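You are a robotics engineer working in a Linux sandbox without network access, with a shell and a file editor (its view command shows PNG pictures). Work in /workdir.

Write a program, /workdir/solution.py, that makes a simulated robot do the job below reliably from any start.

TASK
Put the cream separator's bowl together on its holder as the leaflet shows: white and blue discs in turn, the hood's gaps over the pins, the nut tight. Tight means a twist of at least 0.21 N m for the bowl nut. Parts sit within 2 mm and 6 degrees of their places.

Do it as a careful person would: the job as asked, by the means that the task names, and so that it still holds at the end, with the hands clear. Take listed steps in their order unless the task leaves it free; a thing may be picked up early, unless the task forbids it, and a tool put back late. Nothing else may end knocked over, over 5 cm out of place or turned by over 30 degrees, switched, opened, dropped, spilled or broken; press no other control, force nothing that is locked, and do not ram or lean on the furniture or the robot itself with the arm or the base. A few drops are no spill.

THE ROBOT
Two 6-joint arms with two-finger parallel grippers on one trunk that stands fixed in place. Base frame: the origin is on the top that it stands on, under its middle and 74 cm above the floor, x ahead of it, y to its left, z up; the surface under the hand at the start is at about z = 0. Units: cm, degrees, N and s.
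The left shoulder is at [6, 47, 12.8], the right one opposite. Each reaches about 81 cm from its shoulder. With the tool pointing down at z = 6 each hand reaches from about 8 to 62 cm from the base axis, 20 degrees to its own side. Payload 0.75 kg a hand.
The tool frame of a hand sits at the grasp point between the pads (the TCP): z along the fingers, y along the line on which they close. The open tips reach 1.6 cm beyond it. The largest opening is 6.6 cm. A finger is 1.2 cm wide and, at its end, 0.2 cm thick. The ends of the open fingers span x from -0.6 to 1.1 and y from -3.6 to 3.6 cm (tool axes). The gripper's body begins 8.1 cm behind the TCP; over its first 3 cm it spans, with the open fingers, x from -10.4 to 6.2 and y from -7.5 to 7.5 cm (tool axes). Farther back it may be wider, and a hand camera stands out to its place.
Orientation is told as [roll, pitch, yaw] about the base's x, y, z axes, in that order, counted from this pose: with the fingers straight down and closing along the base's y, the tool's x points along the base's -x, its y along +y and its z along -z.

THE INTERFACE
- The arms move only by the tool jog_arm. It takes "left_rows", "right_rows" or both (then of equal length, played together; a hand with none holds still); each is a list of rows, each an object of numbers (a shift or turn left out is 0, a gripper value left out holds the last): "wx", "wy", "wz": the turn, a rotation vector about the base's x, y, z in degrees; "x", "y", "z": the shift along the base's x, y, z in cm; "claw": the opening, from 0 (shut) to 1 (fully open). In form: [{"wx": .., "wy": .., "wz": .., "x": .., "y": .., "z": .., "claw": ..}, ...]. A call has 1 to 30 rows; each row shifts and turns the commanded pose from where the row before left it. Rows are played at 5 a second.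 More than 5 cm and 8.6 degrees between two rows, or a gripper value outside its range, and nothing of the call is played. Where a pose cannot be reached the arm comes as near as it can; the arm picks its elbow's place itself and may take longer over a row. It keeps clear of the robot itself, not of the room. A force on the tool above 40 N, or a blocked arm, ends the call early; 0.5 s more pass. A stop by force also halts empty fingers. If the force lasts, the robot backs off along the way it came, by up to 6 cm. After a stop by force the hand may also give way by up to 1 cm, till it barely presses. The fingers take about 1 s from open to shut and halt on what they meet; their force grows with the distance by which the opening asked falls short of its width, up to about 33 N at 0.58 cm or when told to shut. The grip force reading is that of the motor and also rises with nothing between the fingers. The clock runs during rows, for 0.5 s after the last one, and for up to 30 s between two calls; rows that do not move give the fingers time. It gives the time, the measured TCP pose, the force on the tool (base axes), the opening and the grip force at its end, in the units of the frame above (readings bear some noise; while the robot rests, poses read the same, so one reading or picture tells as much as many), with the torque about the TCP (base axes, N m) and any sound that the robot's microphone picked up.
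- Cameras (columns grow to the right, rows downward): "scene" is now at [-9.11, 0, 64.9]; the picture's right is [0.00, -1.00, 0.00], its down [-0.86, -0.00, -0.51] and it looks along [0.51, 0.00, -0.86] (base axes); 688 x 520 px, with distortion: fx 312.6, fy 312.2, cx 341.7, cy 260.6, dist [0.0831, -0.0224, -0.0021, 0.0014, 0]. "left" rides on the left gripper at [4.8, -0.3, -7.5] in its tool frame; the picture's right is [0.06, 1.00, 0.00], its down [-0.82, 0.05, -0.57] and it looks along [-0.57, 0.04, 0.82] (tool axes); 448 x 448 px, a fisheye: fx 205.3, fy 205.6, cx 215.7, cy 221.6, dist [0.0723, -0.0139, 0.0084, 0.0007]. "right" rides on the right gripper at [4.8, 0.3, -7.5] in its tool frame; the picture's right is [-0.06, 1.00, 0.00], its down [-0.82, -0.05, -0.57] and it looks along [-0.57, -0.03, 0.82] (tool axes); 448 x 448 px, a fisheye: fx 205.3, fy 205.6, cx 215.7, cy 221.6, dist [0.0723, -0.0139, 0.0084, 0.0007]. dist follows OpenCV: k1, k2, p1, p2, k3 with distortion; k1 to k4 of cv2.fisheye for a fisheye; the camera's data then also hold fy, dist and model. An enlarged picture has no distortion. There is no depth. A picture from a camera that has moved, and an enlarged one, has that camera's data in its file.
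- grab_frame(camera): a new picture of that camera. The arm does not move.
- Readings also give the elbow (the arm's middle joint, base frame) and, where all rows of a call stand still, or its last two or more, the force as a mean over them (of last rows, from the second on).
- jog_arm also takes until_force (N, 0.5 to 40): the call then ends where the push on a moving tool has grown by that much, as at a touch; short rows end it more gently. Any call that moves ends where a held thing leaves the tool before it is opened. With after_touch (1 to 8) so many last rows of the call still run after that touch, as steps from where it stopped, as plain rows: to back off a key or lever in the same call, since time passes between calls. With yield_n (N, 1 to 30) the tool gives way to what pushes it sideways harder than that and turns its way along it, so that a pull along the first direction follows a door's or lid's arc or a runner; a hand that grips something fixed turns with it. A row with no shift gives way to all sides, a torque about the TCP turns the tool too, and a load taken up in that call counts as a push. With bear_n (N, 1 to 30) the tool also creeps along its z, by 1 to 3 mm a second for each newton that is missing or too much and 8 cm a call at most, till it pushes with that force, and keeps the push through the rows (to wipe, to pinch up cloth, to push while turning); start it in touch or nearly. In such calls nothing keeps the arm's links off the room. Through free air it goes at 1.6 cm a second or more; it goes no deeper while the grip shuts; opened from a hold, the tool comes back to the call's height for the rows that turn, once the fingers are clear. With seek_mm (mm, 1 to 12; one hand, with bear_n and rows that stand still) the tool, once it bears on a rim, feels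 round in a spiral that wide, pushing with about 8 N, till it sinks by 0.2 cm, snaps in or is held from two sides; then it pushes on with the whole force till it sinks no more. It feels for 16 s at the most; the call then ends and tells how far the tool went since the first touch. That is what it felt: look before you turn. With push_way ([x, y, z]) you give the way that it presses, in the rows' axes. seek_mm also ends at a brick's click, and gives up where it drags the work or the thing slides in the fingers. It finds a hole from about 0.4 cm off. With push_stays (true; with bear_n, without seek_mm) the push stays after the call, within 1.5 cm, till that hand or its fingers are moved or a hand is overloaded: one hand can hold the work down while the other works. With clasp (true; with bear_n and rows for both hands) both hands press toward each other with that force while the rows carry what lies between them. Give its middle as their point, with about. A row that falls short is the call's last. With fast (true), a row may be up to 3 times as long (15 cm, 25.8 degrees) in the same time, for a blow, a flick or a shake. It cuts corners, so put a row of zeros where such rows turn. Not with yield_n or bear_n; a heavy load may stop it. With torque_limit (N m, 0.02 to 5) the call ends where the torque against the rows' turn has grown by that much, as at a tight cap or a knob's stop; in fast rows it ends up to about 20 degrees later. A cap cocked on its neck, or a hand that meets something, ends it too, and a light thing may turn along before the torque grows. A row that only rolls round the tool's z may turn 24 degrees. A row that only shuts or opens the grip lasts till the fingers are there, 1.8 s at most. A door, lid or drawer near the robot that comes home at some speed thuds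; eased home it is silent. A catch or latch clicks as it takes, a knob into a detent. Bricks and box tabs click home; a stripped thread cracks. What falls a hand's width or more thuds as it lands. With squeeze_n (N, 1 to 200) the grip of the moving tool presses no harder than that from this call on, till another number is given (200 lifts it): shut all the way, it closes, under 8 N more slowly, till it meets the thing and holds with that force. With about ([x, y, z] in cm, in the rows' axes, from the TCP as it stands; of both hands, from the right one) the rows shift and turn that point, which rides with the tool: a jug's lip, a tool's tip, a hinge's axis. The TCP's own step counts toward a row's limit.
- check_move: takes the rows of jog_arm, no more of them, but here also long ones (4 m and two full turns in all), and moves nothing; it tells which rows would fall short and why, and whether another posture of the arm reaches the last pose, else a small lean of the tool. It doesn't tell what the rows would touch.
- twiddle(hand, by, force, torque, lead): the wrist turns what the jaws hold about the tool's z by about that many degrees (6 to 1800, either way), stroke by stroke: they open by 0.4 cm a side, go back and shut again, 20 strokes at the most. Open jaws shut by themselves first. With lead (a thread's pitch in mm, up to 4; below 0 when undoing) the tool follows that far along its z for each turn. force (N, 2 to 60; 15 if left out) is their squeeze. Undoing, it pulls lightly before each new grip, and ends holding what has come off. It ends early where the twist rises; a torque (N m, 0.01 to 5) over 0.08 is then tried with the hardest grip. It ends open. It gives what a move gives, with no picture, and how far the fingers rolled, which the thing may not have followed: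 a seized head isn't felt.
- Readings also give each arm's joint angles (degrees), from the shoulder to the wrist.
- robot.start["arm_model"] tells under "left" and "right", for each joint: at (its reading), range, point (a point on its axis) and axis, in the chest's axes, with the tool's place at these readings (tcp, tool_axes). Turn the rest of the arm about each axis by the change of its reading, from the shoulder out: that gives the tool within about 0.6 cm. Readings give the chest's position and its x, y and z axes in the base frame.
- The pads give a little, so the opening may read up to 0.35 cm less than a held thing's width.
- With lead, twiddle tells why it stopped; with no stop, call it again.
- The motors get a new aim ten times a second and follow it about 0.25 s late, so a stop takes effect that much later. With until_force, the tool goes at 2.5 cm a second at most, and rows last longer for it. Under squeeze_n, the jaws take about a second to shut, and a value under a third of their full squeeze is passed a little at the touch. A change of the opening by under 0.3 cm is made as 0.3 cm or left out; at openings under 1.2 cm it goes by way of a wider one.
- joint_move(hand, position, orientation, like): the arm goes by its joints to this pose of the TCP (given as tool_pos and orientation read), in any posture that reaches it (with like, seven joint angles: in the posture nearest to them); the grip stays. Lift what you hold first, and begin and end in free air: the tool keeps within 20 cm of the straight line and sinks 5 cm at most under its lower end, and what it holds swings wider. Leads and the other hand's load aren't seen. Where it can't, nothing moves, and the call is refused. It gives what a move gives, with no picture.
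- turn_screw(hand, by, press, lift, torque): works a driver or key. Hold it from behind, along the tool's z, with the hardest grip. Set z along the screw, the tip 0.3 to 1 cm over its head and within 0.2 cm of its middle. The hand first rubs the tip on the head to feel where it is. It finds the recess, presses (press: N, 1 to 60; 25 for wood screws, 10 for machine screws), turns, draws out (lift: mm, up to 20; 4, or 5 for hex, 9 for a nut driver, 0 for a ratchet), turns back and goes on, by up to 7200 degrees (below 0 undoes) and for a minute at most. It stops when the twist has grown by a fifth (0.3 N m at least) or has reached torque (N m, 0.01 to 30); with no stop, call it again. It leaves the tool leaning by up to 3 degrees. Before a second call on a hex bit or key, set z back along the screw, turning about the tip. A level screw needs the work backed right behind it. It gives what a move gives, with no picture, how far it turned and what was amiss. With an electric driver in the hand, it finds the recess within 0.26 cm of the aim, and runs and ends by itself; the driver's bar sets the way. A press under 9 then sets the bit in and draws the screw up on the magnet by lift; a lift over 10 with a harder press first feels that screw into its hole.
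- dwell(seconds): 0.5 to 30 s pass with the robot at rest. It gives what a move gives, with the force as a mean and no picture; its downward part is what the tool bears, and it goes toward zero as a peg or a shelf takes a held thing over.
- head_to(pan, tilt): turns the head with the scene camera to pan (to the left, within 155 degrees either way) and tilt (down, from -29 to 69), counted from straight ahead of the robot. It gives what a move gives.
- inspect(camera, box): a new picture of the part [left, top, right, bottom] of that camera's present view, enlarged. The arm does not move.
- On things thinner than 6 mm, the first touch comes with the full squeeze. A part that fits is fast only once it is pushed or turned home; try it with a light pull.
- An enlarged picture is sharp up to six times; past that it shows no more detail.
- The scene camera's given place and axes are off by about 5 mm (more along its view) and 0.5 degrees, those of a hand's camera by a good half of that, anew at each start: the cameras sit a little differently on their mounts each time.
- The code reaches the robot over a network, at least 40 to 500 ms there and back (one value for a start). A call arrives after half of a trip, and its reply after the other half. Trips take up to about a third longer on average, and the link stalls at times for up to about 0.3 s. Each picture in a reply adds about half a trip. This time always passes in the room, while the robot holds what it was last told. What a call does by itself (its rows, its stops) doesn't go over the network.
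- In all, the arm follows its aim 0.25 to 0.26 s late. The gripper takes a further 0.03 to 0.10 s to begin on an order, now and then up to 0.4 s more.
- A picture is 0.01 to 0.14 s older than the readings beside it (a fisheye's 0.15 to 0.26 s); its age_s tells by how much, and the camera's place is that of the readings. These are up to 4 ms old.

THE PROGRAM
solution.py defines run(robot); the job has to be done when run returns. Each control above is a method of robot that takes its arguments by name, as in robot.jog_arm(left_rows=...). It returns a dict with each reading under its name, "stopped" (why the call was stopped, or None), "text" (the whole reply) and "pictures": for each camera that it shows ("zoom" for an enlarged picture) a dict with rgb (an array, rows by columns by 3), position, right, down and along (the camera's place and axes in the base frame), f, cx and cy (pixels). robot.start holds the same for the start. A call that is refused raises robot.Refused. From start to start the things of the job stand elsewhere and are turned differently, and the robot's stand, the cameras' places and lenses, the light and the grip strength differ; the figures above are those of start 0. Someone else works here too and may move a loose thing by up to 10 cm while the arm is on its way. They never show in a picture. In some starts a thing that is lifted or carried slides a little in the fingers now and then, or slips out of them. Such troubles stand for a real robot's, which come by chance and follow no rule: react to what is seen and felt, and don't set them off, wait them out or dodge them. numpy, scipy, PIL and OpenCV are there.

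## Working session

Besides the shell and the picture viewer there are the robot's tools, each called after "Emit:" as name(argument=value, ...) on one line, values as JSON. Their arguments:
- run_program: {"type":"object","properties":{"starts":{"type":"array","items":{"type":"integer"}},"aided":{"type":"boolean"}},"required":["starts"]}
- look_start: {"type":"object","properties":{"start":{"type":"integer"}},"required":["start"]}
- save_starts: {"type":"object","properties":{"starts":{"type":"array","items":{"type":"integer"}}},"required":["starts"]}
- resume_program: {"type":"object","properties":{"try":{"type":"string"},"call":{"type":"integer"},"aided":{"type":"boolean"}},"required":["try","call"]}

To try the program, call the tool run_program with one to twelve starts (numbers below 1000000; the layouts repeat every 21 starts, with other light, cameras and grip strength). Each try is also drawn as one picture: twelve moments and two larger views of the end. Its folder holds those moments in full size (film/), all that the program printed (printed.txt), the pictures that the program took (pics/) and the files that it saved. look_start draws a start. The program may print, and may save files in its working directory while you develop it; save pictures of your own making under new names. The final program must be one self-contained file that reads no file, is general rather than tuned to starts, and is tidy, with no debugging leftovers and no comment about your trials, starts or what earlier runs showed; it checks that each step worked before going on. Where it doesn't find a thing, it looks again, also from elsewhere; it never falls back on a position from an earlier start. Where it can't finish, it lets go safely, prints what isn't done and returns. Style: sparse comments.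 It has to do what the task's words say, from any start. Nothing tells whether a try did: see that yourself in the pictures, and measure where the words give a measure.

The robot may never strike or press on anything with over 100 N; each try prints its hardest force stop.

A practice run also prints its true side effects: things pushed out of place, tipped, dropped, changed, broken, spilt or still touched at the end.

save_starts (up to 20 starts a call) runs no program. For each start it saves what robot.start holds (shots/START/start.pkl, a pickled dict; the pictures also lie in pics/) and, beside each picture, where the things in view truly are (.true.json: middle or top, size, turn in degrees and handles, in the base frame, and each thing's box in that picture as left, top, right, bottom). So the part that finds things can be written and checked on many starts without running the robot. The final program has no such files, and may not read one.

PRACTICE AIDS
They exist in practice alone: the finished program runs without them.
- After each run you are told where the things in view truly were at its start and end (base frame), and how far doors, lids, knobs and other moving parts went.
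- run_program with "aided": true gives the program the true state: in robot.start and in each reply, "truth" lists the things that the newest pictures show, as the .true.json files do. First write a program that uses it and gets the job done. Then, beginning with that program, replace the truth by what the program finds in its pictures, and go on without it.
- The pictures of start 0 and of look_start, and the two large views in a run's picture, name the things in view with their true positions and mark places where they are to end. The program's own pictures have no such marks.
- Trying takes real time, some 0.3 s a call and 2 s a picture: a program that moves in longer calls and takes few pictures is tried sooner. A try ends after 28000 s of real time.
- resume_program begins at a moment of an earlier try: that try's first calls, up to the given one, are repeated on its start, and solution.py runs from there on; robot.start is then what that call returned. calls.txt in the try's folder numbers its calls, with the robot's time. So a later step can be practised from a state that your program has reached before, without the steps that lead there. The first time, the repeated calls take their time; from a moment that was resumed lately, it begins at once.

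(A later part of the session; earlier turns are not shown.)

```bash
cd /workdir && wc -l src/* && cat src/a_geom.py src/b_parts.py
```

```text
  196 src/a_geom.py
  106 src/b_parts.py
  339 src/c_view.py
  240 src/d_arm.py
  184 src/e_room.py
  416 src/f_job.py
 1481 total
"""Puts the cream separator's bowl together on its holder, guided by the cameras."""
import itertools

import cv2
import numpy as np
from scipy.spatial import ConvexHull
from scipy.spatial.transform import Rotation

inv, norm, rad, deg = np.linalg.inv, np.linalg.norm, np.radians, np.degrees
UP = np.array([0.0, 0.0, 1.0])


# ---------------------------------------------------------------- geometry

def rot(vector):
    return cv2.Rodrigues(np.array(vector, float))[0]


def rotvec(R):
    return Rotation.from_matrix(R).as_rotvec()


def frame(R=np.eye(3), p=(0, 0, 0)):
    T = np.eye(4)
    T[:3, :3], T[:3, 3] = R, p
    return T


def upright(p, yaw=0.0):
    return frame(rot(UP * yaw), p)


def apply(T, X):
    return X @ T[:3, :3].T + T[:3, 3]


def unit(v):
    return v / np.maximum(norm(v, axis=-1, keepdims=True), 1e-12)


def nudged(T, step):
    """T turned about its own origin by step[:3] and shifted by step[3:]."""
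    return frame(rot(step[:3]) @ T[:3, :3], T[:3, 3] + step[3:])


def gap(A, B):
    """The step that takes B to A."""
    return np.r_[rotvec(A[:3, :3] @ B[:3, :3].T), A[:3, 3] - B[:3, 3]]


def swing(a, b):
    """The shortest turn from direction a to direction b."""
    axis = np.cross(a, b)
    return rot(unit(axis) * np.arctan2(norm(axis), a @ b))


def yaw_of(T):
    level = swing(T[:3, 2], UP) @ T[:3, 0]
    return np.arctan2(level[1], level[0])


def tilt_of(T):
    return deg(np.arccos(np.clip(T[2, 2], -1, 1)))


def wrap(angle, period=2 * np.pi):
    return (angle + period / 2) % period - period / 2


def spread(tilt, yaw, level, height):
    """Standard deviations of a pose, from degrees and centimetres."""
    return np.array([rad(tilt), rad(tilt), rad(yaw), level, level, height])


# ------------------------------------------------------------------ shapes

class Lathe:
    """A solid of revolution, given by (radius, height) pairs from the bottom up."""

    def __init__(self, profile, at=(0, 0, 0)):
        self.at = np.array(at, float)
        bands = [(*a, *b) for a, b in zip(profile, profile[1:]) if b[1] > a[1]]
        self.r0, self.z0, self.r1, self.z1 = np.array(bands, float).T
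        self.middle = self.at + UP * (self.z0[0] + self.z1[-1]) / 2
        self.reach = np.hypot(max(r for r, _ in profile), (self.z1[-1] - self.z0[0]) / 2)

    def blocks(self, X, eye, grow):
        X, d = (X - self.at)[:, None], (eye - X)[:, None]
        dz = np.where(abs(d[..., 2]) < 1e-6, 1e-6, d[..., 2])
        ta, tb = (self.z0 - X[..., 2]) / dz, (self.z1 - X[..., 2]) / dz
        lo, hi = np.maximum(np.minimum(ta, tb), 1e-4), np.minimum(np.maximum(ta, tb), 1)
        slope = (self.r1 - self.r0) / (self.z1 - self.z0)
        r, dr = self.r0 + grow + slope * (X[..., 2] - self.z0), slope * dz
        a = (d[..., :2] ** 2).sum(-1) - dr ** 2
        b = (X[..., :2] * d[..., :2]).sum(-1) - r * dr
        c = (X[..., :2] ** 2).sum(-1) - r ** 2
        nearest = np.clip(-b / np.where(a > 1e-9, a, 1e-9), lo, hi)
        inside = np.min([(a * t + 2 * b) * t + c for t in (lo, hi, nearest)], axis=0) < 0
        return (inside & (hi > lo)).any(1)


class Hull:
    """The convex solid around some points."""

    def __init__(self, points):
        points = np.array(points, float)
        self.planes = np.unique(ConvexHull(points).equations.round(6), axis=0)
        self.middle = (points.min(0) + points.max(0)) / 2
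        self.reach = norm(points - self.middle, axis=1).max()

    def blocks(self, X, eye, grow):
        height = X @ self.planes[:, :3].T + self.planes[:, 3] - grow
        rate = (eye - X) @ self.planes[:, :3].T
        t = -height / np.where(abs(rate) < 1e-9, 1e-9, rate)
        enter = np.where(rate <= -1e-9, t, 0).max(1)
        leave = np.where(rate > -1e-9, t, 1).min(1)
        return np.maximum(enter, 0) < np.minimum(leave, 1)


def blocked(solids, X, eye, grow):
    out = np.zeros(len(X), bool)
    way = unit(X - eye)
    for solid in solids:
        to = solid.middle - eye
        near = np.flatnonzero((to @ to - (way @ to) ** 2 < (solid.reach + 0.5) ** 2) & ~out)
        if len(near):
            out[near] = solid.blocks(X[near], eye, grow)
    return out


def rectangle(x, y, z):
    return [(x, y, z), (-x, y, z), (-x, -y, z), (x, -y, z)]


def loop(corners):
    return list(zip(corners, corners[1:] + corners[:1]))


class Shape:
    """Solids, and the circles, flanks and lines on them that show as edges.

    A circle is (radius, height, wall, x, y); wall is the height of a thin band
    below it, negative where the band faces inward.
    """

    def __init__(self, solids, circles=(), flanks=(), lines=()):
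        self.solids = list(solids)
        self.circles = [np.r_[c, 0, 0, 0][:5] for c in circles]
        self.flanks = list(flanks)
        self.lines = [np.array(line, float) for line in lines]

    def edges(self, eye, f, pitch=3.0):
        """Points on the edges that show from eye, some pixels apart, and their directions."""
        lines = list(self.lines)
        for (r0, z0), (r1, z1) in self.flanks:
            c = (r0 + (r1 - r0) / (z1 - z0) * (eye[2] - z0)) / max(norm(eye[:2]), 1e-6)
            if abs(c) < 0.97:
                for a in np.arctan2(eye[1], eye[0]) + np.array([1, -1]) * np.arccos(c):
                    u = np.array([np.cos(a), np.sin(a), 0])
                    lines.append(np.array([u * r0 + UP * z0, u * r1 + UP * z1]))
        X, D, E = [], [], []
        for k, (r, z, wall, x, y) in enumerate(self.circles):
            n = int(np.clip(2 * np.pi * r * f / norm(eye - (x, y, z)) / pitch, 8, 90))
            a = np.arange(n) * 2 * np.pi / n
            out = np.c_[np.cos(a), np.sin(a), np.zeros(n)]
            top = r * out + (x, y, z)
            band = wall * f * (out * (eye - top)).sum(1) / ((eye - top) ** 2).sum(1)
            wide = band > 2.5
            top[(band > 0) & ~wide, 2] -= abs(wall) / 2
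            X += [top, top[wide] - UP * abs(wall)]
            D.append(np.cross(UP, np.r_[out, out[wide]]))
            E.append(np.full(n + wide.sum(), k))
        for k, (a, b) in enumerate(lines, len(self.circles)):
            angle = np.arccos(min(unit(a - eye) @ unit(b - eye), 1))
            n = int(np.clip(angle * f / pitch, 1, 50))
            X.append(a + (np.arange(n)[:, None] + 0.75) / (n + 0.5) * (b - a))
            D.append(np.tile(unit(b - a), (n, 1)))
            E.append(np.full(n, k))
        X, D, E = np.vstack(X), np.vstack(D), np.concatenate(E)
        seen = ~blocked(self.solids, X, eye, -0.02)
        return X[seen], D[seen], E[seen]


class Body:
    """A shape at a pose that is known to within sigma; a held one's pose is in the tool's frame."""

    def __init__(self, shape, T, sigma=np.zeros(6), kind=None, held=False):
        self.shape, self.T, self.sigma, self.kind, self.held = shape, T, sigma, kind, held
        self.support, self.seen = 0.0, 0

    def copy(self):
        return Body(self.shape, self.T.copy(), self.sigma, self.kind, self.held)

    @property
    def p(self):
        return self.T[:3, 3]


# The parts, each with its origin in the middle of its foot (cm).

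def turned(profile, circles, flanks, solids=(), lines=()):
    sides = [(profile[k], profile[k + 1]) for k in flanks]
    return Shape([Lathe(profile), *solids], circles, sides, lines)


def both_ends(points):
    return [np.array(points, float) * (s, s, 1) for s in (1, -1)]


PIN = [(r, y, z) for r in (3.7, 4.11) for y, z in
       ((0.3, 1.2), (0.3, 2.64), (0.06, 3), (-0.06, 3), (-0.3, 2.64), (-0.3, 1.2))]
PIN_EDGES = ((0, 1), (1, 2), (3, 4), (4, 5), (6, 7), (7, 8), (9, 10), (10, 11), (1, 7), (2, 8), (3, 9), (4, 10), (6, 11))
PIN_LINES = [line for a, b in PIN_EDGES for line in both_ends([PIN[a], PIN[b]])]
GAP_LINES = [line for y in (0.45, -0.45) for line in both_ends([(3.55, y, 0.5), (3.98, y, 0.5)])]
HEXAGON = [(1.732 * np.cos(a), 1.732 * np.sin(a)) for a in rad(np.arange(30, 390, 60))]

BASE = turned([(3.8, 1.2), (3.8, 1.8), (3.06, 1.8), (2.96, 2.1), (0.7, 2.1), (0.7, 10), (0.39, 10.6)],
              [(3.8, 1.8, 0.6), (3, 2.1, 0.3), (0.7, 2.1), (0.39, 10.6)], [4, 5],
              [Hull(p) for p in both_ends(PIN)], PIN_LINES)
RING = Shape([], [(3.55, 0.4, 0.4), (3.15, 0.4, -0.4)])
CONE = turned([(2.75, 0), (2.75, 0.07), (1.35, 1.7), (1.05, 1.7), (1.05, 5.2), (0.92, 5.7)],
              [(2.75, 0.07, 0.07), (1.35, 1.7), (0.75, 5.7)], [1, 3])
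DISC = turned([(3, 0), (3, 0.25), (1.45, 2)], [(3, 0.25, 0.25), (1.1, 2)], [1])
TOP_DISC = turned([(3, 0), (3, 0.25), (1.4, 2), (1.4, 3.4)], [(3, 0.25, 0.25), (1.4, 3.4), (1.1, 3.4)], [1, 2])
HOOD = turned([(4.02, 0), (4.02, 0.5), (3.56, 0.5), (3.56, 3.77), (1.83, 5.77), (1.83, 7.2)],
              [(4.02, 0.5), (3.56, 0.5), (3.56, 3.77), (1.83, 5.77), (1.82, 7.2), (0.75, 7.2)], [2, 3, 4],
              lines=GAP_LINES)
NUT = Shape([Hull([(x, y, z) for x, y in HEXAGON for z in (0, 1.3)])], [(0.72, 1.3)],
            lines=[line for z in (0, 1.3) for line in loop([(x, y, z) for x, y in HEXAGON])])
HOLDER = Shape([Hull(rectangle(5.12, 3.52, 0) + rectangle(5.12, 3.52, 1.03)),
                Hull(rectangle(2.43, 1.82, 1) + rectangle(2.43, 1.82, 2.5))],
               [(0.36, 1.22, 0, x, y) for x, y, _ in rectangle(4.12, 2.52, 0)],
               lines=loop(rectangle(5.12, 3.52, 1.03)) + loop(rectangle(2.43, 1.82, 2.5))
               + loop(rectangle(1.52, 0.92, 2.5)))
RING_REST = Shape([], lines=[[(-4, y, 1.3), (4, y, 1.3)] for y in (-2.2, -1.6, 1.6, 2.2)])
MACHINE = turned([(8.7, 0), (8.7, 1.2), (6.3, 2.7), (5.2, 12), (7.15, 12), (7.15, 18.7), (3, 18.7), (3, 25),
                  (9.45, 25), (11.55, 33.3)], [(8.7, 1.2, 1.2), (7.15, 18.7), (9.45, 25), (11.55, 33.3), (10.85, 33.3)], [8])
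SPOUTS = np.array([[(7, 0, 14), (13.8, 0, 11.5)], [(5.44, 4.41, 17.5), (10.72, 8.68, 15)]])
LEAFLET = Shape([], lines=loop([(21, 0, 0.5), (-21, 0, 0.5), (-21, 14.1, 26.5), (21, 14.1, 26.5)]))


def pegs(side):
    """Where the pegs stand on the board left (1) or right (-1) of the holder."""
    return np.array([(x, y, 2) for x in (-9.2, 0, 9.2) for y in (-4.6, 4.6) if (x, y) != (-side * 9.2, 4.6)])


def board(side):
    """A drying board with all its discs."""
    solids = [Hull(rectangle(13.79, 8.98, 0) + rectangle(13.79, 8.98, 0.97))]
    solids += [Lathe([(3, 0), (3, 0.25), (1.4, 2), (1.4, 3.4)], p) for p in pegs(side)]
    return Shape(solids, [(3, 2.25, 0.25, x, y) for x, y, _ in pegs(side)], lines=loop(rectangle(13.79, 8.98, 0.97)))


def fingers(opening):
    """The two fingers in the tool's frame."""
    wedge = [(1.0, -0.1, 1.65), (-0.3, -0.1, 1.65), (1.0, 0.3, 1.65), (-2.7, 0.5, -5.3),
             (1.9, 0.5, -3.6), (2.05, 2.9, -3.6), (-2.7, 3, -5.3)]
    knuckle = [(x, y, z) for x in (-2.5, 2.5) for y in (0.55, 3.5) for z in (-3.6, -8)]
    tip = [[(0.75, 0, 1.6), (-0.22, 0, 1.6)], [(-0.22, 0, 1.6), (-2.32, 0.57, -4.07)],
           [(0.75, 0.2, 1.6), (1.49, 1.75, -2.07)]]

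    def pair(points):
        return [(np.array(points) + (0, opening / 2, 0)) * (1, s, 1) for s in (1, -1)]
    return (Shape([Hull(p) for p in pair(wedge) + pair(knuckle)]),
            Shape([], lines=[line for ends in tip for line in pair(ends)]))


def rings(profile, count=12):
    a = np.arange(count) * 2 * np.pi / count
    return np.vstack([np.c_[r * np.cos(a), r * np.sin(a), np.full(count, z)] for r, z in profile])


class Kind:
    """What a thing looks like: its edges, its colour and where that shows, its bulk and its symmetry."""

    def __init__(self, name, shape, colour, skin, bulk, period=0):
        self.name, self.shape, self.colour, self.period = name, shape, colour, rad(period)
        self.skin, self.bulk, self.profile = rings(skin), rings(bulk), bulk
        self.middle = self.skin.mean(0)
        self.radius, self.height = np.max(bulk, axis=0)


HOLDER_KIND = Kind("holder", HOLDER, "red", [(3, 1.03), (1.7, 2.5)], [(5.1, 0), (2.4, 2.5)], 180)
MACHINE_KIND = Kind("separator", MACHINE, "red", [(7.5, 2), (6, 6)], [(8.7, 0)])
KINDS = {kind.name: kind for kind in (
    Kind("base", BASE, "steel", [(3.4, 1.8), (2, 2.1), (0.7, 4)], [(1.1, 0), (3.9, 1.2), (4.1, 3), (0.7, 3.1), (0.7, 7), (0.4, 10.6)], 180),
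    Kind("ring", RING, "black", [(3.35, 0.4)], [(3.55, 0), (3.55, 0.4)]),
    Kind("cone", CONE, "brass", [(2, 0.95), (1.05, 3)], [(2.75, 0), (1.3, 1.7), (1, 5.7)]),
    Kind("white disc", DISC, "white", [(2.2, 1.15)], [(3, 0), (1.45, 2)]),
    Kind("blue disc", DISC, "blue", [(2.2, 1.15)], [(3, 0), (1.45, 2)]),
    Kind("top disc", TOP_DISC, "red", [(2.2, 1.15), (1.4, 2.7)], [(3, 0), (1.4, 2), (1.4, 3.4)]),
    Kind("hood", HOOD, "steel", [(3.56, 2), (2.7, 4.8), (1.3, 7.2)], [(4, 0), (3.56, 3.8), (1.83, 5.8), (1.83, 7.2)], 180),
    Kind("nut", NUT, "brass", [(1.15, 1.3)], [(1.7, 0), (1.7, 1.3)], 60))}


def hand_balls(opening):
    """Balls that fill the hand, as centres in the tool's frame and radii."""
    finger = [(0.25, 0.1, 1.2, 0.5), (0.2, 0.4, 0, 0.9), (0, 0.8, -1.5, 1.4), (-0.2, 1.3, -3.4, 2.1), (0, 1.5, -6, 2.5)]
    return np.array([(x, s * (opening / 2 + y), z, r) for x, y, z, r in finger for s in (1, -1)]
                    + [(x, y, -9.7, 2.2) for x in (-1.5, 1.5) for y in (-5.5, -2, 2, 5.5)]
                    + [(4.8, 0, -8.8, 2.3), (4.5, 0, -12.5, 2.5), (-5, 0, -10.6, 2.8), (-8, 0, -10.6, 2.6),
                       (0, 0, -14, 4), (0, 0, -20, 4.5)])
```

```bash
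cd /workdir && cat src/c_view.py
```

```text
# ------------------------------------------------------------------ seeing

def ramp(values, zero, one):
    return np.clip((values - zero) / (one - zero), 0, 1)


class View:
    """A picture with its lens and its camera's pose."""

    def __init__(self, picture):
        self.rgb, self.model, self.dist = picture["rgb"], picture.get("model"), picture.get("dist")
        self.f = np.array([picture["f"], picture.get("fy", picture["f"])])
        self.c = np.array([picture["cx"], picture["cy"]])
        u, _, v = np.linalg.svd(np.array([picture[k] for k in ("right", "down", "along")]).T)
        self.T = frame(u @ v, picture["position"])
        self.hand = np.eye(4)
        self.soft = cv2.GaussianBlur(self.rgb.astype(np.float32), (0, 0), 0.6)
        self.tone = np.sqrt(self.soft + 8)
        self.slopes, self.tints = {}, {}

    def project(self, X):
        P = (X - self.T[:3, 3]) @ self.T[:3, :3]
        if self.model == "fisheye":
            r = np.maximum(np.hypot(P[..., 0], P[..., 1]), 1e-9)
            t, k = np.arctan2(r, P[..., 2]), self.dist
            q = np.minimum(t * t, 3)
            t = t * (1 + q * (k[0] + q * (k[1] + q * (k[2] + q * k[3]))))
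            return P[..., :2] * (t / r)[..., None] * self.f + self.c
        x, y = (P[..., k] / np.maximum(P[..., 2], 1e-3) for k in (0, 1))
        if self.model == "radial":
            k1, k2, p1, p2, k3 = self.dist
            q = np.minimum(x * x + y * y, 2.5)
            g = 1 + q * (k1 + q * (k2 + q * k3))
            x, y = (x * g + 2 * p1 * x * y + p2 * (q + 2 * x * x),
                    y * g + 2 * p2 * x * y + p1 * (q + 2 * y * y))
        return np.stack([x, y], -1) * self.f + self.c

    def ground(self, uv, z):
        """Where the ray through a pixel meets the level z."""
        d = (np.asarray(uv, float) - self.c) / self.f
        for _ in range(12):
            t = norm(d) + 1e-9
            way = self.T[:3, :3] @ (np.r_[d * np.sin(t) / t, np.cos(t)] if self.model == "fisheye" else np.r_[d, 1])
            d = d + 0.7 * (uv - self.project(self.T[:3, 3] + way)) / self.f
        return self.T[:3, 3] + way * (z - self.T[2, 3]) / way[2]

    def shows(self, uv, margin=4):
        h, w = self.rgb.shape[:2]
        ok = (uv > margin).all(-1) & (uv[..., 0] < w - margin) & (uv[..., 1] < h - margin)
        if self.model == "fisheye":
            ok &= norm((uv - self.c) / self.f, axis=-1) < 1.17
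        return ok

    @staticmethod
    def sample(image, uv):
        flat = np.clip(uv, -9, 9999).reshape(-1, 2).astype(np.float32)
        grid = np.resize(flat, (len(flat) // 512 + 1, 512, 2))
        out = cv2.remap(image, grid, None, cv2.INTER_LINEAR, borderMode=cv2.BORDER_REPLICATE)
        return out.reshape(-1, *image.shape[2:])[:len(flat)].reshape(*uv.shape[:-1], *image.shape[2:])

    def agreement(self, uv, n, blur):
        """How far the picture has an edge across n at each of these pixels, from -1 to 1."""
        if blur not in self.slopes:
            gx, gy = (cv2.Sobel(self.tone, cv2.CV_32F, a, 1 - a) / 8 for a in (1, 0))
            field = np.dstack([(gx * gx - gy * gy).sum(2), 2 * (gx * gy).sum(2), (gx * gx + gy * gy).sum(2)])
            field = cv2.GaussianBlur(field, (0, 0), 0.7)
            field = field[..., :2] / (field[..., 2:] + 0.08)
            self.slopes[blur] = cv2.GaussianBlur(field, (0, 0), blur) if blur else field
        g = self.sample(self.slopes[blur], uv)
        return g[..., 0] * (n[..., 0] ** 2 - n[..., 1] ** 2) + g[..., 1] * 2 * n[..., 0] * n[..., 1]

    def tint(self, colour):
        """How far each pixel has this colour, from 0 to 1."""
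        if not self.tints:
            c = np.log(self.soft + 6)
            red, blue, light = c[..., 0] - c[..., 1], c[..., 2] - c[..., 1], c.mean(2)
            light = light - np.median(light[light > 3.6])
            grey = ramp(blue - red, 0.45, 0.25)
            self.tints = {"brass": ramp(blue, -0.5, -0.75), "blue": ramp(blue - red, 0.25, 0.5),
                          "red": ramp(red, 0.6, 0.85) * ramp(blue, -0.9, -0.6), "black": ramp(light, -0.4, -0.8),
                          "white": ramp(blue - red, -0.38, -0.22) * ramp(light, -0.4, 0) * grey,
                          "steel": ramp(blue - red + 0.3 * light, -0.5, 0.1) * ramp(light, -0.8, -0.3) * grey}
        return self.tints[colour]

    def scale(self, p):
        return self.f[0] / norm(p - self.T[:3, 3])

    def crossings(self, uv, n, reach):
        """Offsets and strengths of the edges met along the normals."""
        s = np.arange(-reach - 1, reach + 1.01, 0.5)
        line = uv[:, None] + n[:, None] * s[:, None]
        side = np.c_[-n[:, 1], n[:, 0]][:, None]
        left, mid, right = (self.sample(self.tone, line + k * side) for k in (-1.2, 0, 1.2))
        tone = (left + mid + right) / 3
        g = norm(tone[:, 2:] - tone[:, :-2], axis=2)
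        along = norm(left - right, axis=2)[:, 2:-2] / 2.4
        a, b, c = g[:, :-2], g[:, 1:-1], g[:, 2:]
        strength = np.where((b >= a) & (b > c) & (b > 1.5 * along), b, 0)
        return s[2:-2] + np.clip(0.25 * (a - c) / np.minimum(a - 2 * b + c, -1e-6), -0.3, 0.3), strength

    def place(self, body):
        return self.T @ self.hand @ body.T if body.held else body.T

    def outline(self, body, others=(), pitch=3.0):
        """The body's edge points that show: in its own frame, their directions and edge numbers."""
        T, eye = self.place(body), self.T[:3, 3]
        X, D, E = body.shape.edges(apply(inv(T), eye), self.f[0], pitch)
        W = apply(T, X)
        ok = self.shows(self.project(W))
        for other in others:
            if other is not body and ok.any():
                back = inv(self.place(other))
                ok[ok] = ~blocked(other.shape.solids, apply(back, W[ok]), apply(back, eye), 0.08)
        return X[ok], D[ok], E[ok]

    def normals(self, T, X, D):
        uv = self.project(apply(T, X))
        t = unit(self.project(apply(T, X + 0.01 * D)) - uv)
        return uv, np.stack([t[..., 1], -t[..., 0]], -1)


def fit(view, bodies, camera=None, cover=(), reaches=(5, 4, 3, 2, 2, 1.5)):
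    """Moves the bodies, and the camera if its sigma is given, till their edges meet the picture's."""
    everything = [*bodies, *cover]
    start = [b.T.copy() for b in bodies] + [view.T.copy()]
    sigma = np.concatenate([b.sigma for b in bodies] + [np.zeros(6) if camera is None else camera])
    prior = 1 / np.maximum(sigma, 1e-6) ** 2
    normal = np.diag(prior)
    for turn, reach in enumerate(reaches):
        if turn % 2 == 0:
            marks = [view.outline(b, everything) for b in bodies]
            owner = np.concatenate([np.full(len(m[0]), k) for k, m in enumerate(marks)])
            if not len(owner):
                break
        uv, n = map(np.vstack, zip(*(view.normals(view.place(b), *m[:2]) for b, m in zip(bodies, marks))))
        offsets, strength = view.crossings(uv, n, reach)
        merit = np.minimum(strength, 1.5) ** 0.7 * (strength > 0.12)
        for scale in (0.6 * reach, 0.4 * reach, 0.3 * reach):
            W = np.vstack([apply(view.place(b), m[0]) for b, m in zip(bodies, marks)])
            now = view.project(W)
            miss = offsets - ((now - uv) * n).sum(1)[:, None]
            weight = merit / (1 + (miss / scale) ** 2) ** 2
            pick = np.arange(len(W)), weight.argmax(1)
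            miss, weight = miss[pick], weight[pick] * 2
            g = np.stack([((view.project(W + e) - now) * n).sum(1) for e in np.eye(3) * 1e-3], 1) * 1e3
            J = np.zeros((len(W), len(prior)))
            for k, b in enumerate(bodies):
                i = owner == k
                axes = (view.T @ view.hand)[:3, :3] if b.held else np.eye(3)
                J[i, 6 * k:6 * k + 6] = np.c_[np.cross(W[i] - view.place(b)[:3, 3], g[i]) @ axes, g[i] @ axes]
                if not b.held:
                    J[i, -6:] = -np.c_[np.cross(W[i] - view.T[:3, 3], g[i]), g[i]]
            drift = np.concatenate([gap(T, T0) for T, T0 in zip([b.T for b in bodies] + [view.T], start)])
            normal = J.T @ (J * weight[:, None]) + np.diag(prior)
            step = np.linalg.solve(normal, J.T @ (weight * miss) - prior * drift).reshape(-1, 6)
            for b, s in zip([*bodies, view], step):
                b.T = nudged(b.T, s)
    doubt = np.sqrt(np.diag(inv(normal))).reshape(-1, 6)
    for k, b in enumerate(bodies):
        mine = owner == k
        b.seen, b.doubt = mine.sum(), doubt[k]
        b.support = np.mean((abs(miss[mine]) < 0.8) & (weight[mine] > 0.05)) if b.seen else 0.0
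    return doubt[-1]


def grid(*axes):
    return np.stack(np.meshgrid(*axes, indexing="ij"), -1).reshape(-1, len(axes))


def span(half, step):
    return np.arange(-round(half / step), round(half / step) + 1) * step


def scan(view, W, D, pivot, steps, blur):
    """The agreement of edge points with the picture after each of these steps about the pivot."""
    n = view.normals(np.eye(4), W, D)[1]
    scores = []
    for part in np.array_split(steps, len(steps) * len(W) // 200000 + 1):
        R = Rotation.from_rotvec(part[:, :3]).as_matrix().transpose(0, 2, 1)
        P = (W - pivot) @ R + pivot + part[:, None, 3:]
        uv = view.project(P)
        if abs(steps[:, :3]).max() > 0.2:
            t = unit(view.project(P + 0.01 * D @ R) - uv)
            n = np.stack([t[..., 1], -t[..., 0]], -1)
        scores.append(view.agreement(uv, n, blur).mean(1))
    return np.concatenate(scores)


def edge_points(view, bodies, others, most=250):
    marks = [(view.place(b), *view.outline(b, others)[:2]) for b in bodies]
    W, D = np.vstack([apply(T, X) for T, X, _ in marks]), np.vstack([D @ T[:3, :3].T for T, _, D in marks])
    keep = np.linspace(0, len(W) - 1, min(most, len(W))).astype(int)
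    return W[keep], D[keep]


def shift_camera(view, bodies, others, steps, blur=1.0):
    W, D = edge_points(view, bodies, others)
    if len(W) > 10:
        step = steps[scan(view, W, D, view.T[:3, 3], steps, blur).argmax()]
        R = rot(-step[:3])
        view.T = frame(R @ view.T[:3, :3], view.T[:3, 3] - R @ step[3:])


def shift_body(view, body, others, steps, blur=1.0):
    W, D = edge_points(view, [body], others, 150)
    if len(W) > 10:
        T = view.place(body)
        T = nudged(T, steps[scan(view, W, D, T[:3, 3], steps, blur).argmax()])
        body.T = inv(view.T @ view.hand) @ T if body.held else T


def shifts(level, step, height=0.0, rise=0.4):
    return grid([0], [0], [0], span(level, step), span(level, step), span(height, rise))


def turn_body(view, body, others, angles):
    """Turns a body about its own axis to where its straight edges show best; gives the lead over other turns."""
    start, scores, first = body.T, [], len(body.shape.circles)
    for angle in angles:
        body.T = start @ upright((0, 0, 0), angle)
        X, D, E = view.outline(body, others, 2.0)
        uv, n = view.normals(view.place(body), X, D)
        mine = (E >= first) & (E < first + len(body.shape.lines))
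        mine[mine] = ~((norm(uv[mine, None] - uv[~mine], axis=2) < 3.5) & (abs(n[mine] @ n[~mine].T) > 0.8)).any(1)
        X, uv, n = X[mine], uv[mine], n[mine]
        contrast = norm(view.sample(view.tone, uv + 1.5 * n) - view.sample(view.tone, uv - 1.5 * n), axis=1)
        merit = view.agreement(uv, n, 0) * np.minimum(contrast, 1.5)
        sides = np.bincount(2 * (X[:, 0] > 0) + (X[:, 1] > 0), merit, 4).reshape(2, 2)
        scores.append((1.5 * sides.min(1).sum() + 0.25 * sides.sum()) / np.sqrt(len(uv) + 10))
    scores, best = np.array(scores), np.argmax(scores)
    body.T = start @ upright((0, 0, 0), angles[best])
    rivals = scores[abs(wrap(angles - angles[best], body.kind.period if body.kind else np.pi)) > rad(9)]
    return scores[best] - rivals.max() if len(rivals) else scores[best]


def likeness(view, body, others=()):
    """How well a body's edges and colour agree with the picture; about 0 for chance and 1 at best."""
    T, kind = view.place(body), body.kind
    X, D, _ = view.outline(body, others)
    if len(X) < 12:
        return 0.0
    edges = view.agreement(*view.normals(T, X, D), 0).mean()
    if kind is None or kind.colour == "steel":
        return edges
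    skin = apply(T, kind.skin)
    for other in (body, *others):
        back = inv(view.place(other))
        skin = skin[~blocked(other.shape.solids, apply(back, skin), apply(back, view.T[:3, 3]), -0.15)]
    if len(skin) < 2:
        return edges * (T[2, 2] < 0.3)
    return edges * ramp(view.sample(view.tint(kind.colour), view.project(skin)).mean(), 0.1, 0.45)


def blobs(view, kind, level, count):
    """Pixels where a patch of about the kind's size and colour lies over the bench."""
    size = kind.radius * view.scale(view.ground(np.array(view.rgb.shape[1::-1]) / 2, 0)) / 2
    small = cv2.resize(view.tint(kind.colour), None, fx=0.5, fy=0.5, interpolation=cv2.INTER_AREA)
    if kind.shape is RING:
        wide = cv2.morphologyEx(small, cv2.MORPH_OPEN, np.ones((int(size / 3) + 3,) * 2))
        peak = cv2.GaussianBlur(small - cv2.dilate(wide, np.ones((5, 5))), (0, 0), 0.8 * size)
    else:
        peak = cv2.GaussianBlur(small, (0, 0), 0.6 * size) - 0.8 * cv2.GaussianBlur(small, (0, 0), 1.5 * size)
    tops = np.argwhere((peak >= cv2.dilate(peak, np.ones((int(size) + 2,) * 2))) & (peak > 0.02))
    found = []
    for v, u in sorted(tops, key=lambda top: -peak[tuple(top)]):
        uv = np.array([u, v]) * 2 + 0.5
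        p = view.ground(uv, level + kind.middle[2])
        if view.shows(uv) and -8 < p[0] < 72 and abs(p[1]) < 76 and norm(view.project(p) - uv) < 3:
            found.append((peak[v, u], uv, p))
        if len(found) == count:
            break
    return found


def attitudes(kind, tilts):
    yaws = np.arange(0, kind.period, rad(12 if kind.shape is NUT else 5)) if kind.shape in (NUT, HOLDER) else [0]
    out = []
    for tilt in rad(tilts):
        count = max(1, round(30 * np.sin(tilt)))
        for a in np.arange(count) * 2 * np.pi / count:
            out += [rot([tilt * np.cos(a), tilt * np.sin(a), 0]) @ rot(UP * yaw) for yaw in yaws]
    return out


def rough_pose(view, kind, uv, level, turns, others):
    """The best of these attitudes for a thing that rests on the level near a pixel, and its score."""
    best, half = (-1, None), 0.5 + kind.radius * (1.1 if kind.shape is RING else 0.7)
    steps = shifts(half, max(0.2, half / 16))
    for R in turns:
        height = level - ((kind.bulk - kind.middle) @ R.T)[:, 2].min()
        middle = view.ground(uv, height)
        body = Body(kind.shape, frame(R, middle - R @ kind.middle), kind=kind)
        W, D = edge_points(view, [body], others, 70)
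        if len(W) > 12:
            scores = scan(view, W, D, middle, steps, max(1, round(view.scale(middle) * max(0.13, half / 25))))
            if scores.max() > best[0]:
                body.T = nudged(body.T, steps[scores.argmax()])
                best = scores.max(), body
    return best


def refine(view, body, others, tilt):
    """Brings a body that is roughly right onto the picture's edges."""
    steps = grid(*[span(rad(tilt), rad(2))] * 2, [0], *[span(0.3, 0.1)] * 2, [0])
    steps[:, 3:] -= np.cross(steps[:, :3], view.place(body)[:3, :3] @ body.kind.middle)
    shift_body(view, body, others, steps)
    fit(view, [body], None, others, (3, 2))
    if body.kind.period:
        body.lead = turn_body(view, body, others, np.arange(0, body.kind.period, rad(2)))
    fit(view, [body], None, others, (3, 2, 2, 1.5))


def find(views, kind, level=0.0, tilts=(0,), count=1, known=(), covers=()):
    """The things of a kind that show best in these views, each with its likeness as its support."""
    spots = sorted(((*blob, view) for view in views for blob in blobs(view, kind, level, count + 8)),
                   key=lambda spot: -spot[0])
    chosen, turns = [], attitudes(kind, tilts)
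    for _, uv, p, view in spots:
        margin = min(*uv, *(view.rgb.shape[1::-1] - uv)) / view.scale(p)
        twin = [c for c in chosen if norm(c[0] - p) < 2.5]
        if twin and twin[0][1] < min(margin, kind.radius + 3):
            twin[0][1:] = margin, uv, view
        elif not twin and len(chosen) < 2 * count + 8 and all(norm((p - b.p)[:2]) > 2 for b in known):
            chosen.append([p, margin, uv, view])
    rough = [(*rough_pose(view, kind, uv, level, turns, covers), view) for _, _, uv, view in chosen]
    found = []
    for _, body, view in sorted(rough, key=lambda r: -r[0])[:count + 4]:
        if body is not None:
            body.sigma = spread(4 if len(tilts) > 1 else 0.3, 3, 0.5, 0.15)
            refine(view, body, covers, 6 if len(tilts) > 1 else 0)
            body.support, body.view = likeness(view, body, covers), view
            found.append(body)
    best = []
    for body in sorted(found, key=lambda b: -b.support):
        if all(norm((body.p - b.p)[:2]) > 2.5 for b in best):
            best.append(body)
    return best[:count]
```

```bash
cd /workdir && cat src/d_arm.py
```

```text
# -------------------------------------------------------------------- arms

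JOINTS = [0, 1, 3, 4, 5, 6]
ROW_KEYS = ("wx", "wy", "wz", "x", "y", "z")
DOWN = np.diag([-1.0, 1.0, -1.0])
FULL_OPENING = 6.6
TIP = 1.6
# How far each joint trails its command, in degrees: always, and per cm of the hand's lever.
FRICTION = np.array([0.22, 0.1, 0.42, 0.09, 0.08, 0.2])
LOAD_FRICTION = np.array([0, 0.013, 0, 0, 0, 0])
LOAD_SAG = np.array([0, 0.025, 0.023, 0, 0, 0])


class Trouble(Exception):
    """A step did not work."""


def heading(yaw, lean=0.0):
    """The tool pointing down and leaning toward yaw by so many degrees, its camera behind."""
    return rot(UP * yaw) @ rot([0, -rad(lean), 0]) @ DOWN


def raised(T, height):
    return frame(T[:3, :3], T[:3, 3] + UP * height)


def eased(length, step):
    """Shares of a way, row by row, that start and end gently."""
    t = np.linspace(0, 1, int(np.ceil(1.5 * length / step + 1.5)) + 1)[1:]
    return t * t * (3 - 2 * t)


class Arm:
    """An arm that is moved by true poses; it learns its friction and its readings' error."""

    def __init__(self, robot, side):
        self.robot, self.side = robot, side
        start, model = robot.start, robot.start["arm_model"][side]
        chest = frame(np.array(start["chest axes"]).T, start["chest position"])
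        self.axes = unit(np.array(model["axis"])[JOINTS] @ chest[:3, :3].T)
        self.points = apply(chest, np.array(model["point"])[JOINTS])
        self.shoulder = self.points[1]
        self.zero, self.range = np.array(model["at"])[JOINTS], np.array(model["range"])[JOINTS]
        self.first = self.pose_in(start)
        self.read(start)
        self.sag, self.friction = np.zeros(6), FRICTION.copy()
        self.command = self.forward(self.q + 0.7 * self.band(self.q)[0])[0]
        self.offset = self.usual_offset = np.zeros(6)
        self.held = None
        self.mount = self.find_mount(View(start["pictures"][side]))

    def pose_in(self, reply):
        turn = Rotation.from_euler("xyz", reply[self.side + "_orientation"], degrees=True)
        return frame(turn.as_matrix() @ DOWN, reply[self.side + "_tool_pos"])

    def read(self, reply):
        angles = np.array(reply[self.side + "_joint angles"])[JOINTS]
        self.q = self.inverse(self.pose_in(reply), angles)
        self.opening = reply[self.side + "_opening"]
        self.reply = reply

    def find_mount(self, view):
        """The camera's pose in the tool's frame, from the fingertips' edges."""
        view.T = inv(self.first) @ view.T
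        tips = Body(fingers(self.opening)[1], np.eye(4), np.zeros(6))
        shift_camera(view, [tips], [], shifts(0.6, 0.06, 0.6, 0.15), 0.7)
        fit(view, [tips], spread(0.2, 0.2, 0.25, 0.25), reaches=(3, 2, 2, 1.5))
        return view.T

    def forward(self, q):
        T, axes, points = np.eye(4), [], []
        for axis, point, angle in zip(self.axes, self.points, rad(q - self.zero)):
            axes.append(T[:3, :3] @ axis)
            points.append(apply(T, point))
            R = rot(axis * angle)
            T = T @ frame(R, point - R @ point)
        T = T @ self.first
        return T, rad(np.c_[axes, np.cross(axes, T[:3, 3] - np.array(points))].T)

    def inverse(self, T, q):
        for _ in range(25):
            F, J = self.forward(q)
            step = np.linalg.solve(J.T @ J + 1e-9 * np.eye(6), J.T @ gap(T, F))
            q = q + step / max(1, abs(step).max() / 25)
            if abs(step).max() < 0.01:
                break
        return q

    @property
    def T(self):
        return self.forward(self.q + self.offset)[0]

    def seen_at(self, T):
        self.offset = self.inverse(T, self.q) - self.q

    def bearing(self, p):
        return np.arctan2(p[1] - self.shoulder[1], p[0] - self.shoulder[0])

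    def stretch(self, T):
        """The distance from shoulder to wrist at this pose of the tool."""
        return norm(apply(T @ inv(self.first), self.points[4]) - self.shoulder)

    def twist(self, T):
        return wrap(yaw_of(T[:3, :3] @ DOWN) - self.bearing(T[:3, 3]))

    def strain(self, T):
        """How awkward a pose is for the arm; in the hundreds where it is out of reach."""
        stretch, twist = self.stretch(T), deg(abs(self.twist(T)))
        return ((twist / 60) ** 2 + 0.25 * max(stretch - 55, 20 - stretch, 0) ** 2
                + 500 * (stretch > 59.7 or twist > 155))

    def balls(self):
        balls = hand_balls(max(self.opening, 3))
        if self.held:
            load = apply(self.held.T, rings(self.held.kind.profile, 8))
            balls = np.r_[balls, np.c_[load, np.full(len(load), 0.2)]]
        return balls

    # Ways are lists of true poses, one for each row.

    def line(self, A, B, step=2.0):
        d = gap(B, A)
        length = max(norm(d[3:]), deg(norm(d[:3])) * step / 6)
        return [nudged(A, d * s) for s in eased(length, step)] if length > 1e-3 else [B]

    def arc(self, A, B, step=3.5):
        """The way round the shoulder."""
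        ends = []
        for T in (A, B):
            bearing, twist = self.bearing(T[:3, 3]), self.twist(T)
            lean = rotvec(rot(-UP * (bearing + twist)) @ T[:3, :3] @ DOWN)
            ends.append(np.r_[bearing, twist, lean, norm((T[:3, 3] - self.shoulder)[:2]), T[2, 3]])
        a, d = ends[0], ends[1] - ends[0]
        length = norm([d[0] * max(ends[0][5], ends[1][5]), d[5], d[6]])
        turn = deg(max(norm([d[0] + d[1], *d[2:5]]), abs(d[1])))
        way = []
        for s in eased(max(length, turn * step / 7.5), step):
            bearing, twist, *lean, radius, z = a + d * s
            p = self.shoulder[:2] + radius * np.array([np.cos(bearing), np.sin(bearing)])
            way.append(frame(rot(UP * (bearing + twist)) @ rot(lean) @ DOWN, (*p, z)))
        return way

    def band(self, q):
        """The middle and half the width of the band of commands that leave the joints at q."""
        T, J = self.forward(q)
        lever = deg(J[5] - 12 * np.cross(J[:3].T, T[:3, 2])[:, 2])
        return self.sag + LOAD_SAG * lever, self.friction + LOAD_FRICTION * abs(lever)

    def rows_for(self, way):
        """Rows that lead the joints by their friction, the joints' last aim and their last directions."""
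        q, command, rows = self.q, self.command, []
        middle, half = self.band(q)
        lead = np.clip((self.inverse(command, q) - q - middle) / half, -1, 1)
        for T in way:
            aim = self.inverse(T, q + self.offset) - self.offset
            middle, half = self.band(aim)
            lead = np.clip(lead + 15 * (aim - q) / half, -1, 1)
            q = aim
            step = gap(self.forward(q + middle + lead * half)[0], command)
            command = nudged(command, step)
            parts = int(max(norm(step[3:]) / 4.9, deg(norm(step[:3])) / 8.5)) + 1
            rows += [dict(zip(ROW_KEYS, map(float, np.r_[deg(step[:3]), step[3:]] / parts)))] * parts
        return rows, q, lead

    def jog(self, rows, **options):
        for k in range(0, len(rows), 30):
            part = rows[k:k + 30]
            self.read(self.robot.jog_arm(**{self.side + "_rows": part}, **options))
            for row in part:
                step = np.array([row.get(key, 0.0) for key in ROW_KEYS])
                self.command = nudged(self.command, np.r_[rad(step[:3]), step[3:]])
            if self.reply["stopped"]:
                self.command = self.pose_in(self.reply)
                return False
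        return True

    def follow(self, way, free=True, opening=None):
        rows, aim, lead = self.rows_for(way)
        if opening is not None:
            rows[0] = dict(rows[0], claw=opening / FULL_OPENING)
        if not self.jog(rows + [{"z": 0.0}]):
            raise Trouble(f"the {self.side} arm was stopped: {self.reply['stopped']}")
        if free:
            miss = np.clip(aim - self.q, -2, 2) * abs(lead)
            self.sag += np.where(abs(miss) > 0.5, 0.7, 0.45) * miss
            self.friction = np.clip(self.friction + 0.12 * np.clip(miss, -0.3, 0.3) * lead, 0.03, 1)

    def move(self, T, step=2.0, free=True):
        self.follow(self.line(self.T, T, step), free)

    def settle(self, T, within=0.06, tries=4):
        for _ in range(tries):
            if self.distance(T) < within:
                break
            self.move(T)

    def distance(self, T):
        d = gap(T, self.T)
        return norm(np.r_[d[:3] * 6, d[3:]])

    def step_to(self, command):
        step = gap(command, self.command)
        return dict(zip(ROW_KEYS, map(float, np.r_[deg(step[:3]), step[3:]])))

    def relax(self):
        """Takes the load off what the hand touches."""
        self.jog([self.step_to(self.forward(self.q + self.band(self.q)[0])[0])])

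    def roll(self, angle, step=24, **options):
        """Rolls about the tool's z by so many degrees; tells whether it got there."""
        count = int(np.ceil(abs(angle) / step))
        return self.jog([self.step_to(self.command @ upright((0, 0, 0), rad(angle / count)))] * count, **options)

    def claw(self, opening, force=None):
        options = {"squeeze_n": force} if force else {}
        self.jog([{"claw": opening / FULL_OPENING}, {"z": 0.0}], **options)

    # The hand's camera.

    def view(self, picture):
        view = View(picture)
        view.T, view.hand = self.T @ self.mount, inv(self.mount)
        return view

    def picture(self):
        return self.view(self.robot.grab_frame(camera=self.side)["pictures"][self.side])

    def enlarged(self, view, points, margin=12):
        uv = view.project(points)
        middle, half = (uv.min(0) + uv.max(0)) / 2, max(np.ptp(uv, axis=0).max() / 2 + margin, 38)
        size = view.rgb.shape[0]
        half = min(half, size / 2)
        corner = np.clip(middle - half, 0, size - 2 * half)
        box = [int(v) for v in (*corner, *(corner + 2 * half))]
        return self.view(self.robot.inspect(camera=self.side, box=box)["pictures"]["zoom"])

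    def cover(self):
        return Body(fingers(self.opening)[0], np.eye(4), np.zeros(6), held=True)
```

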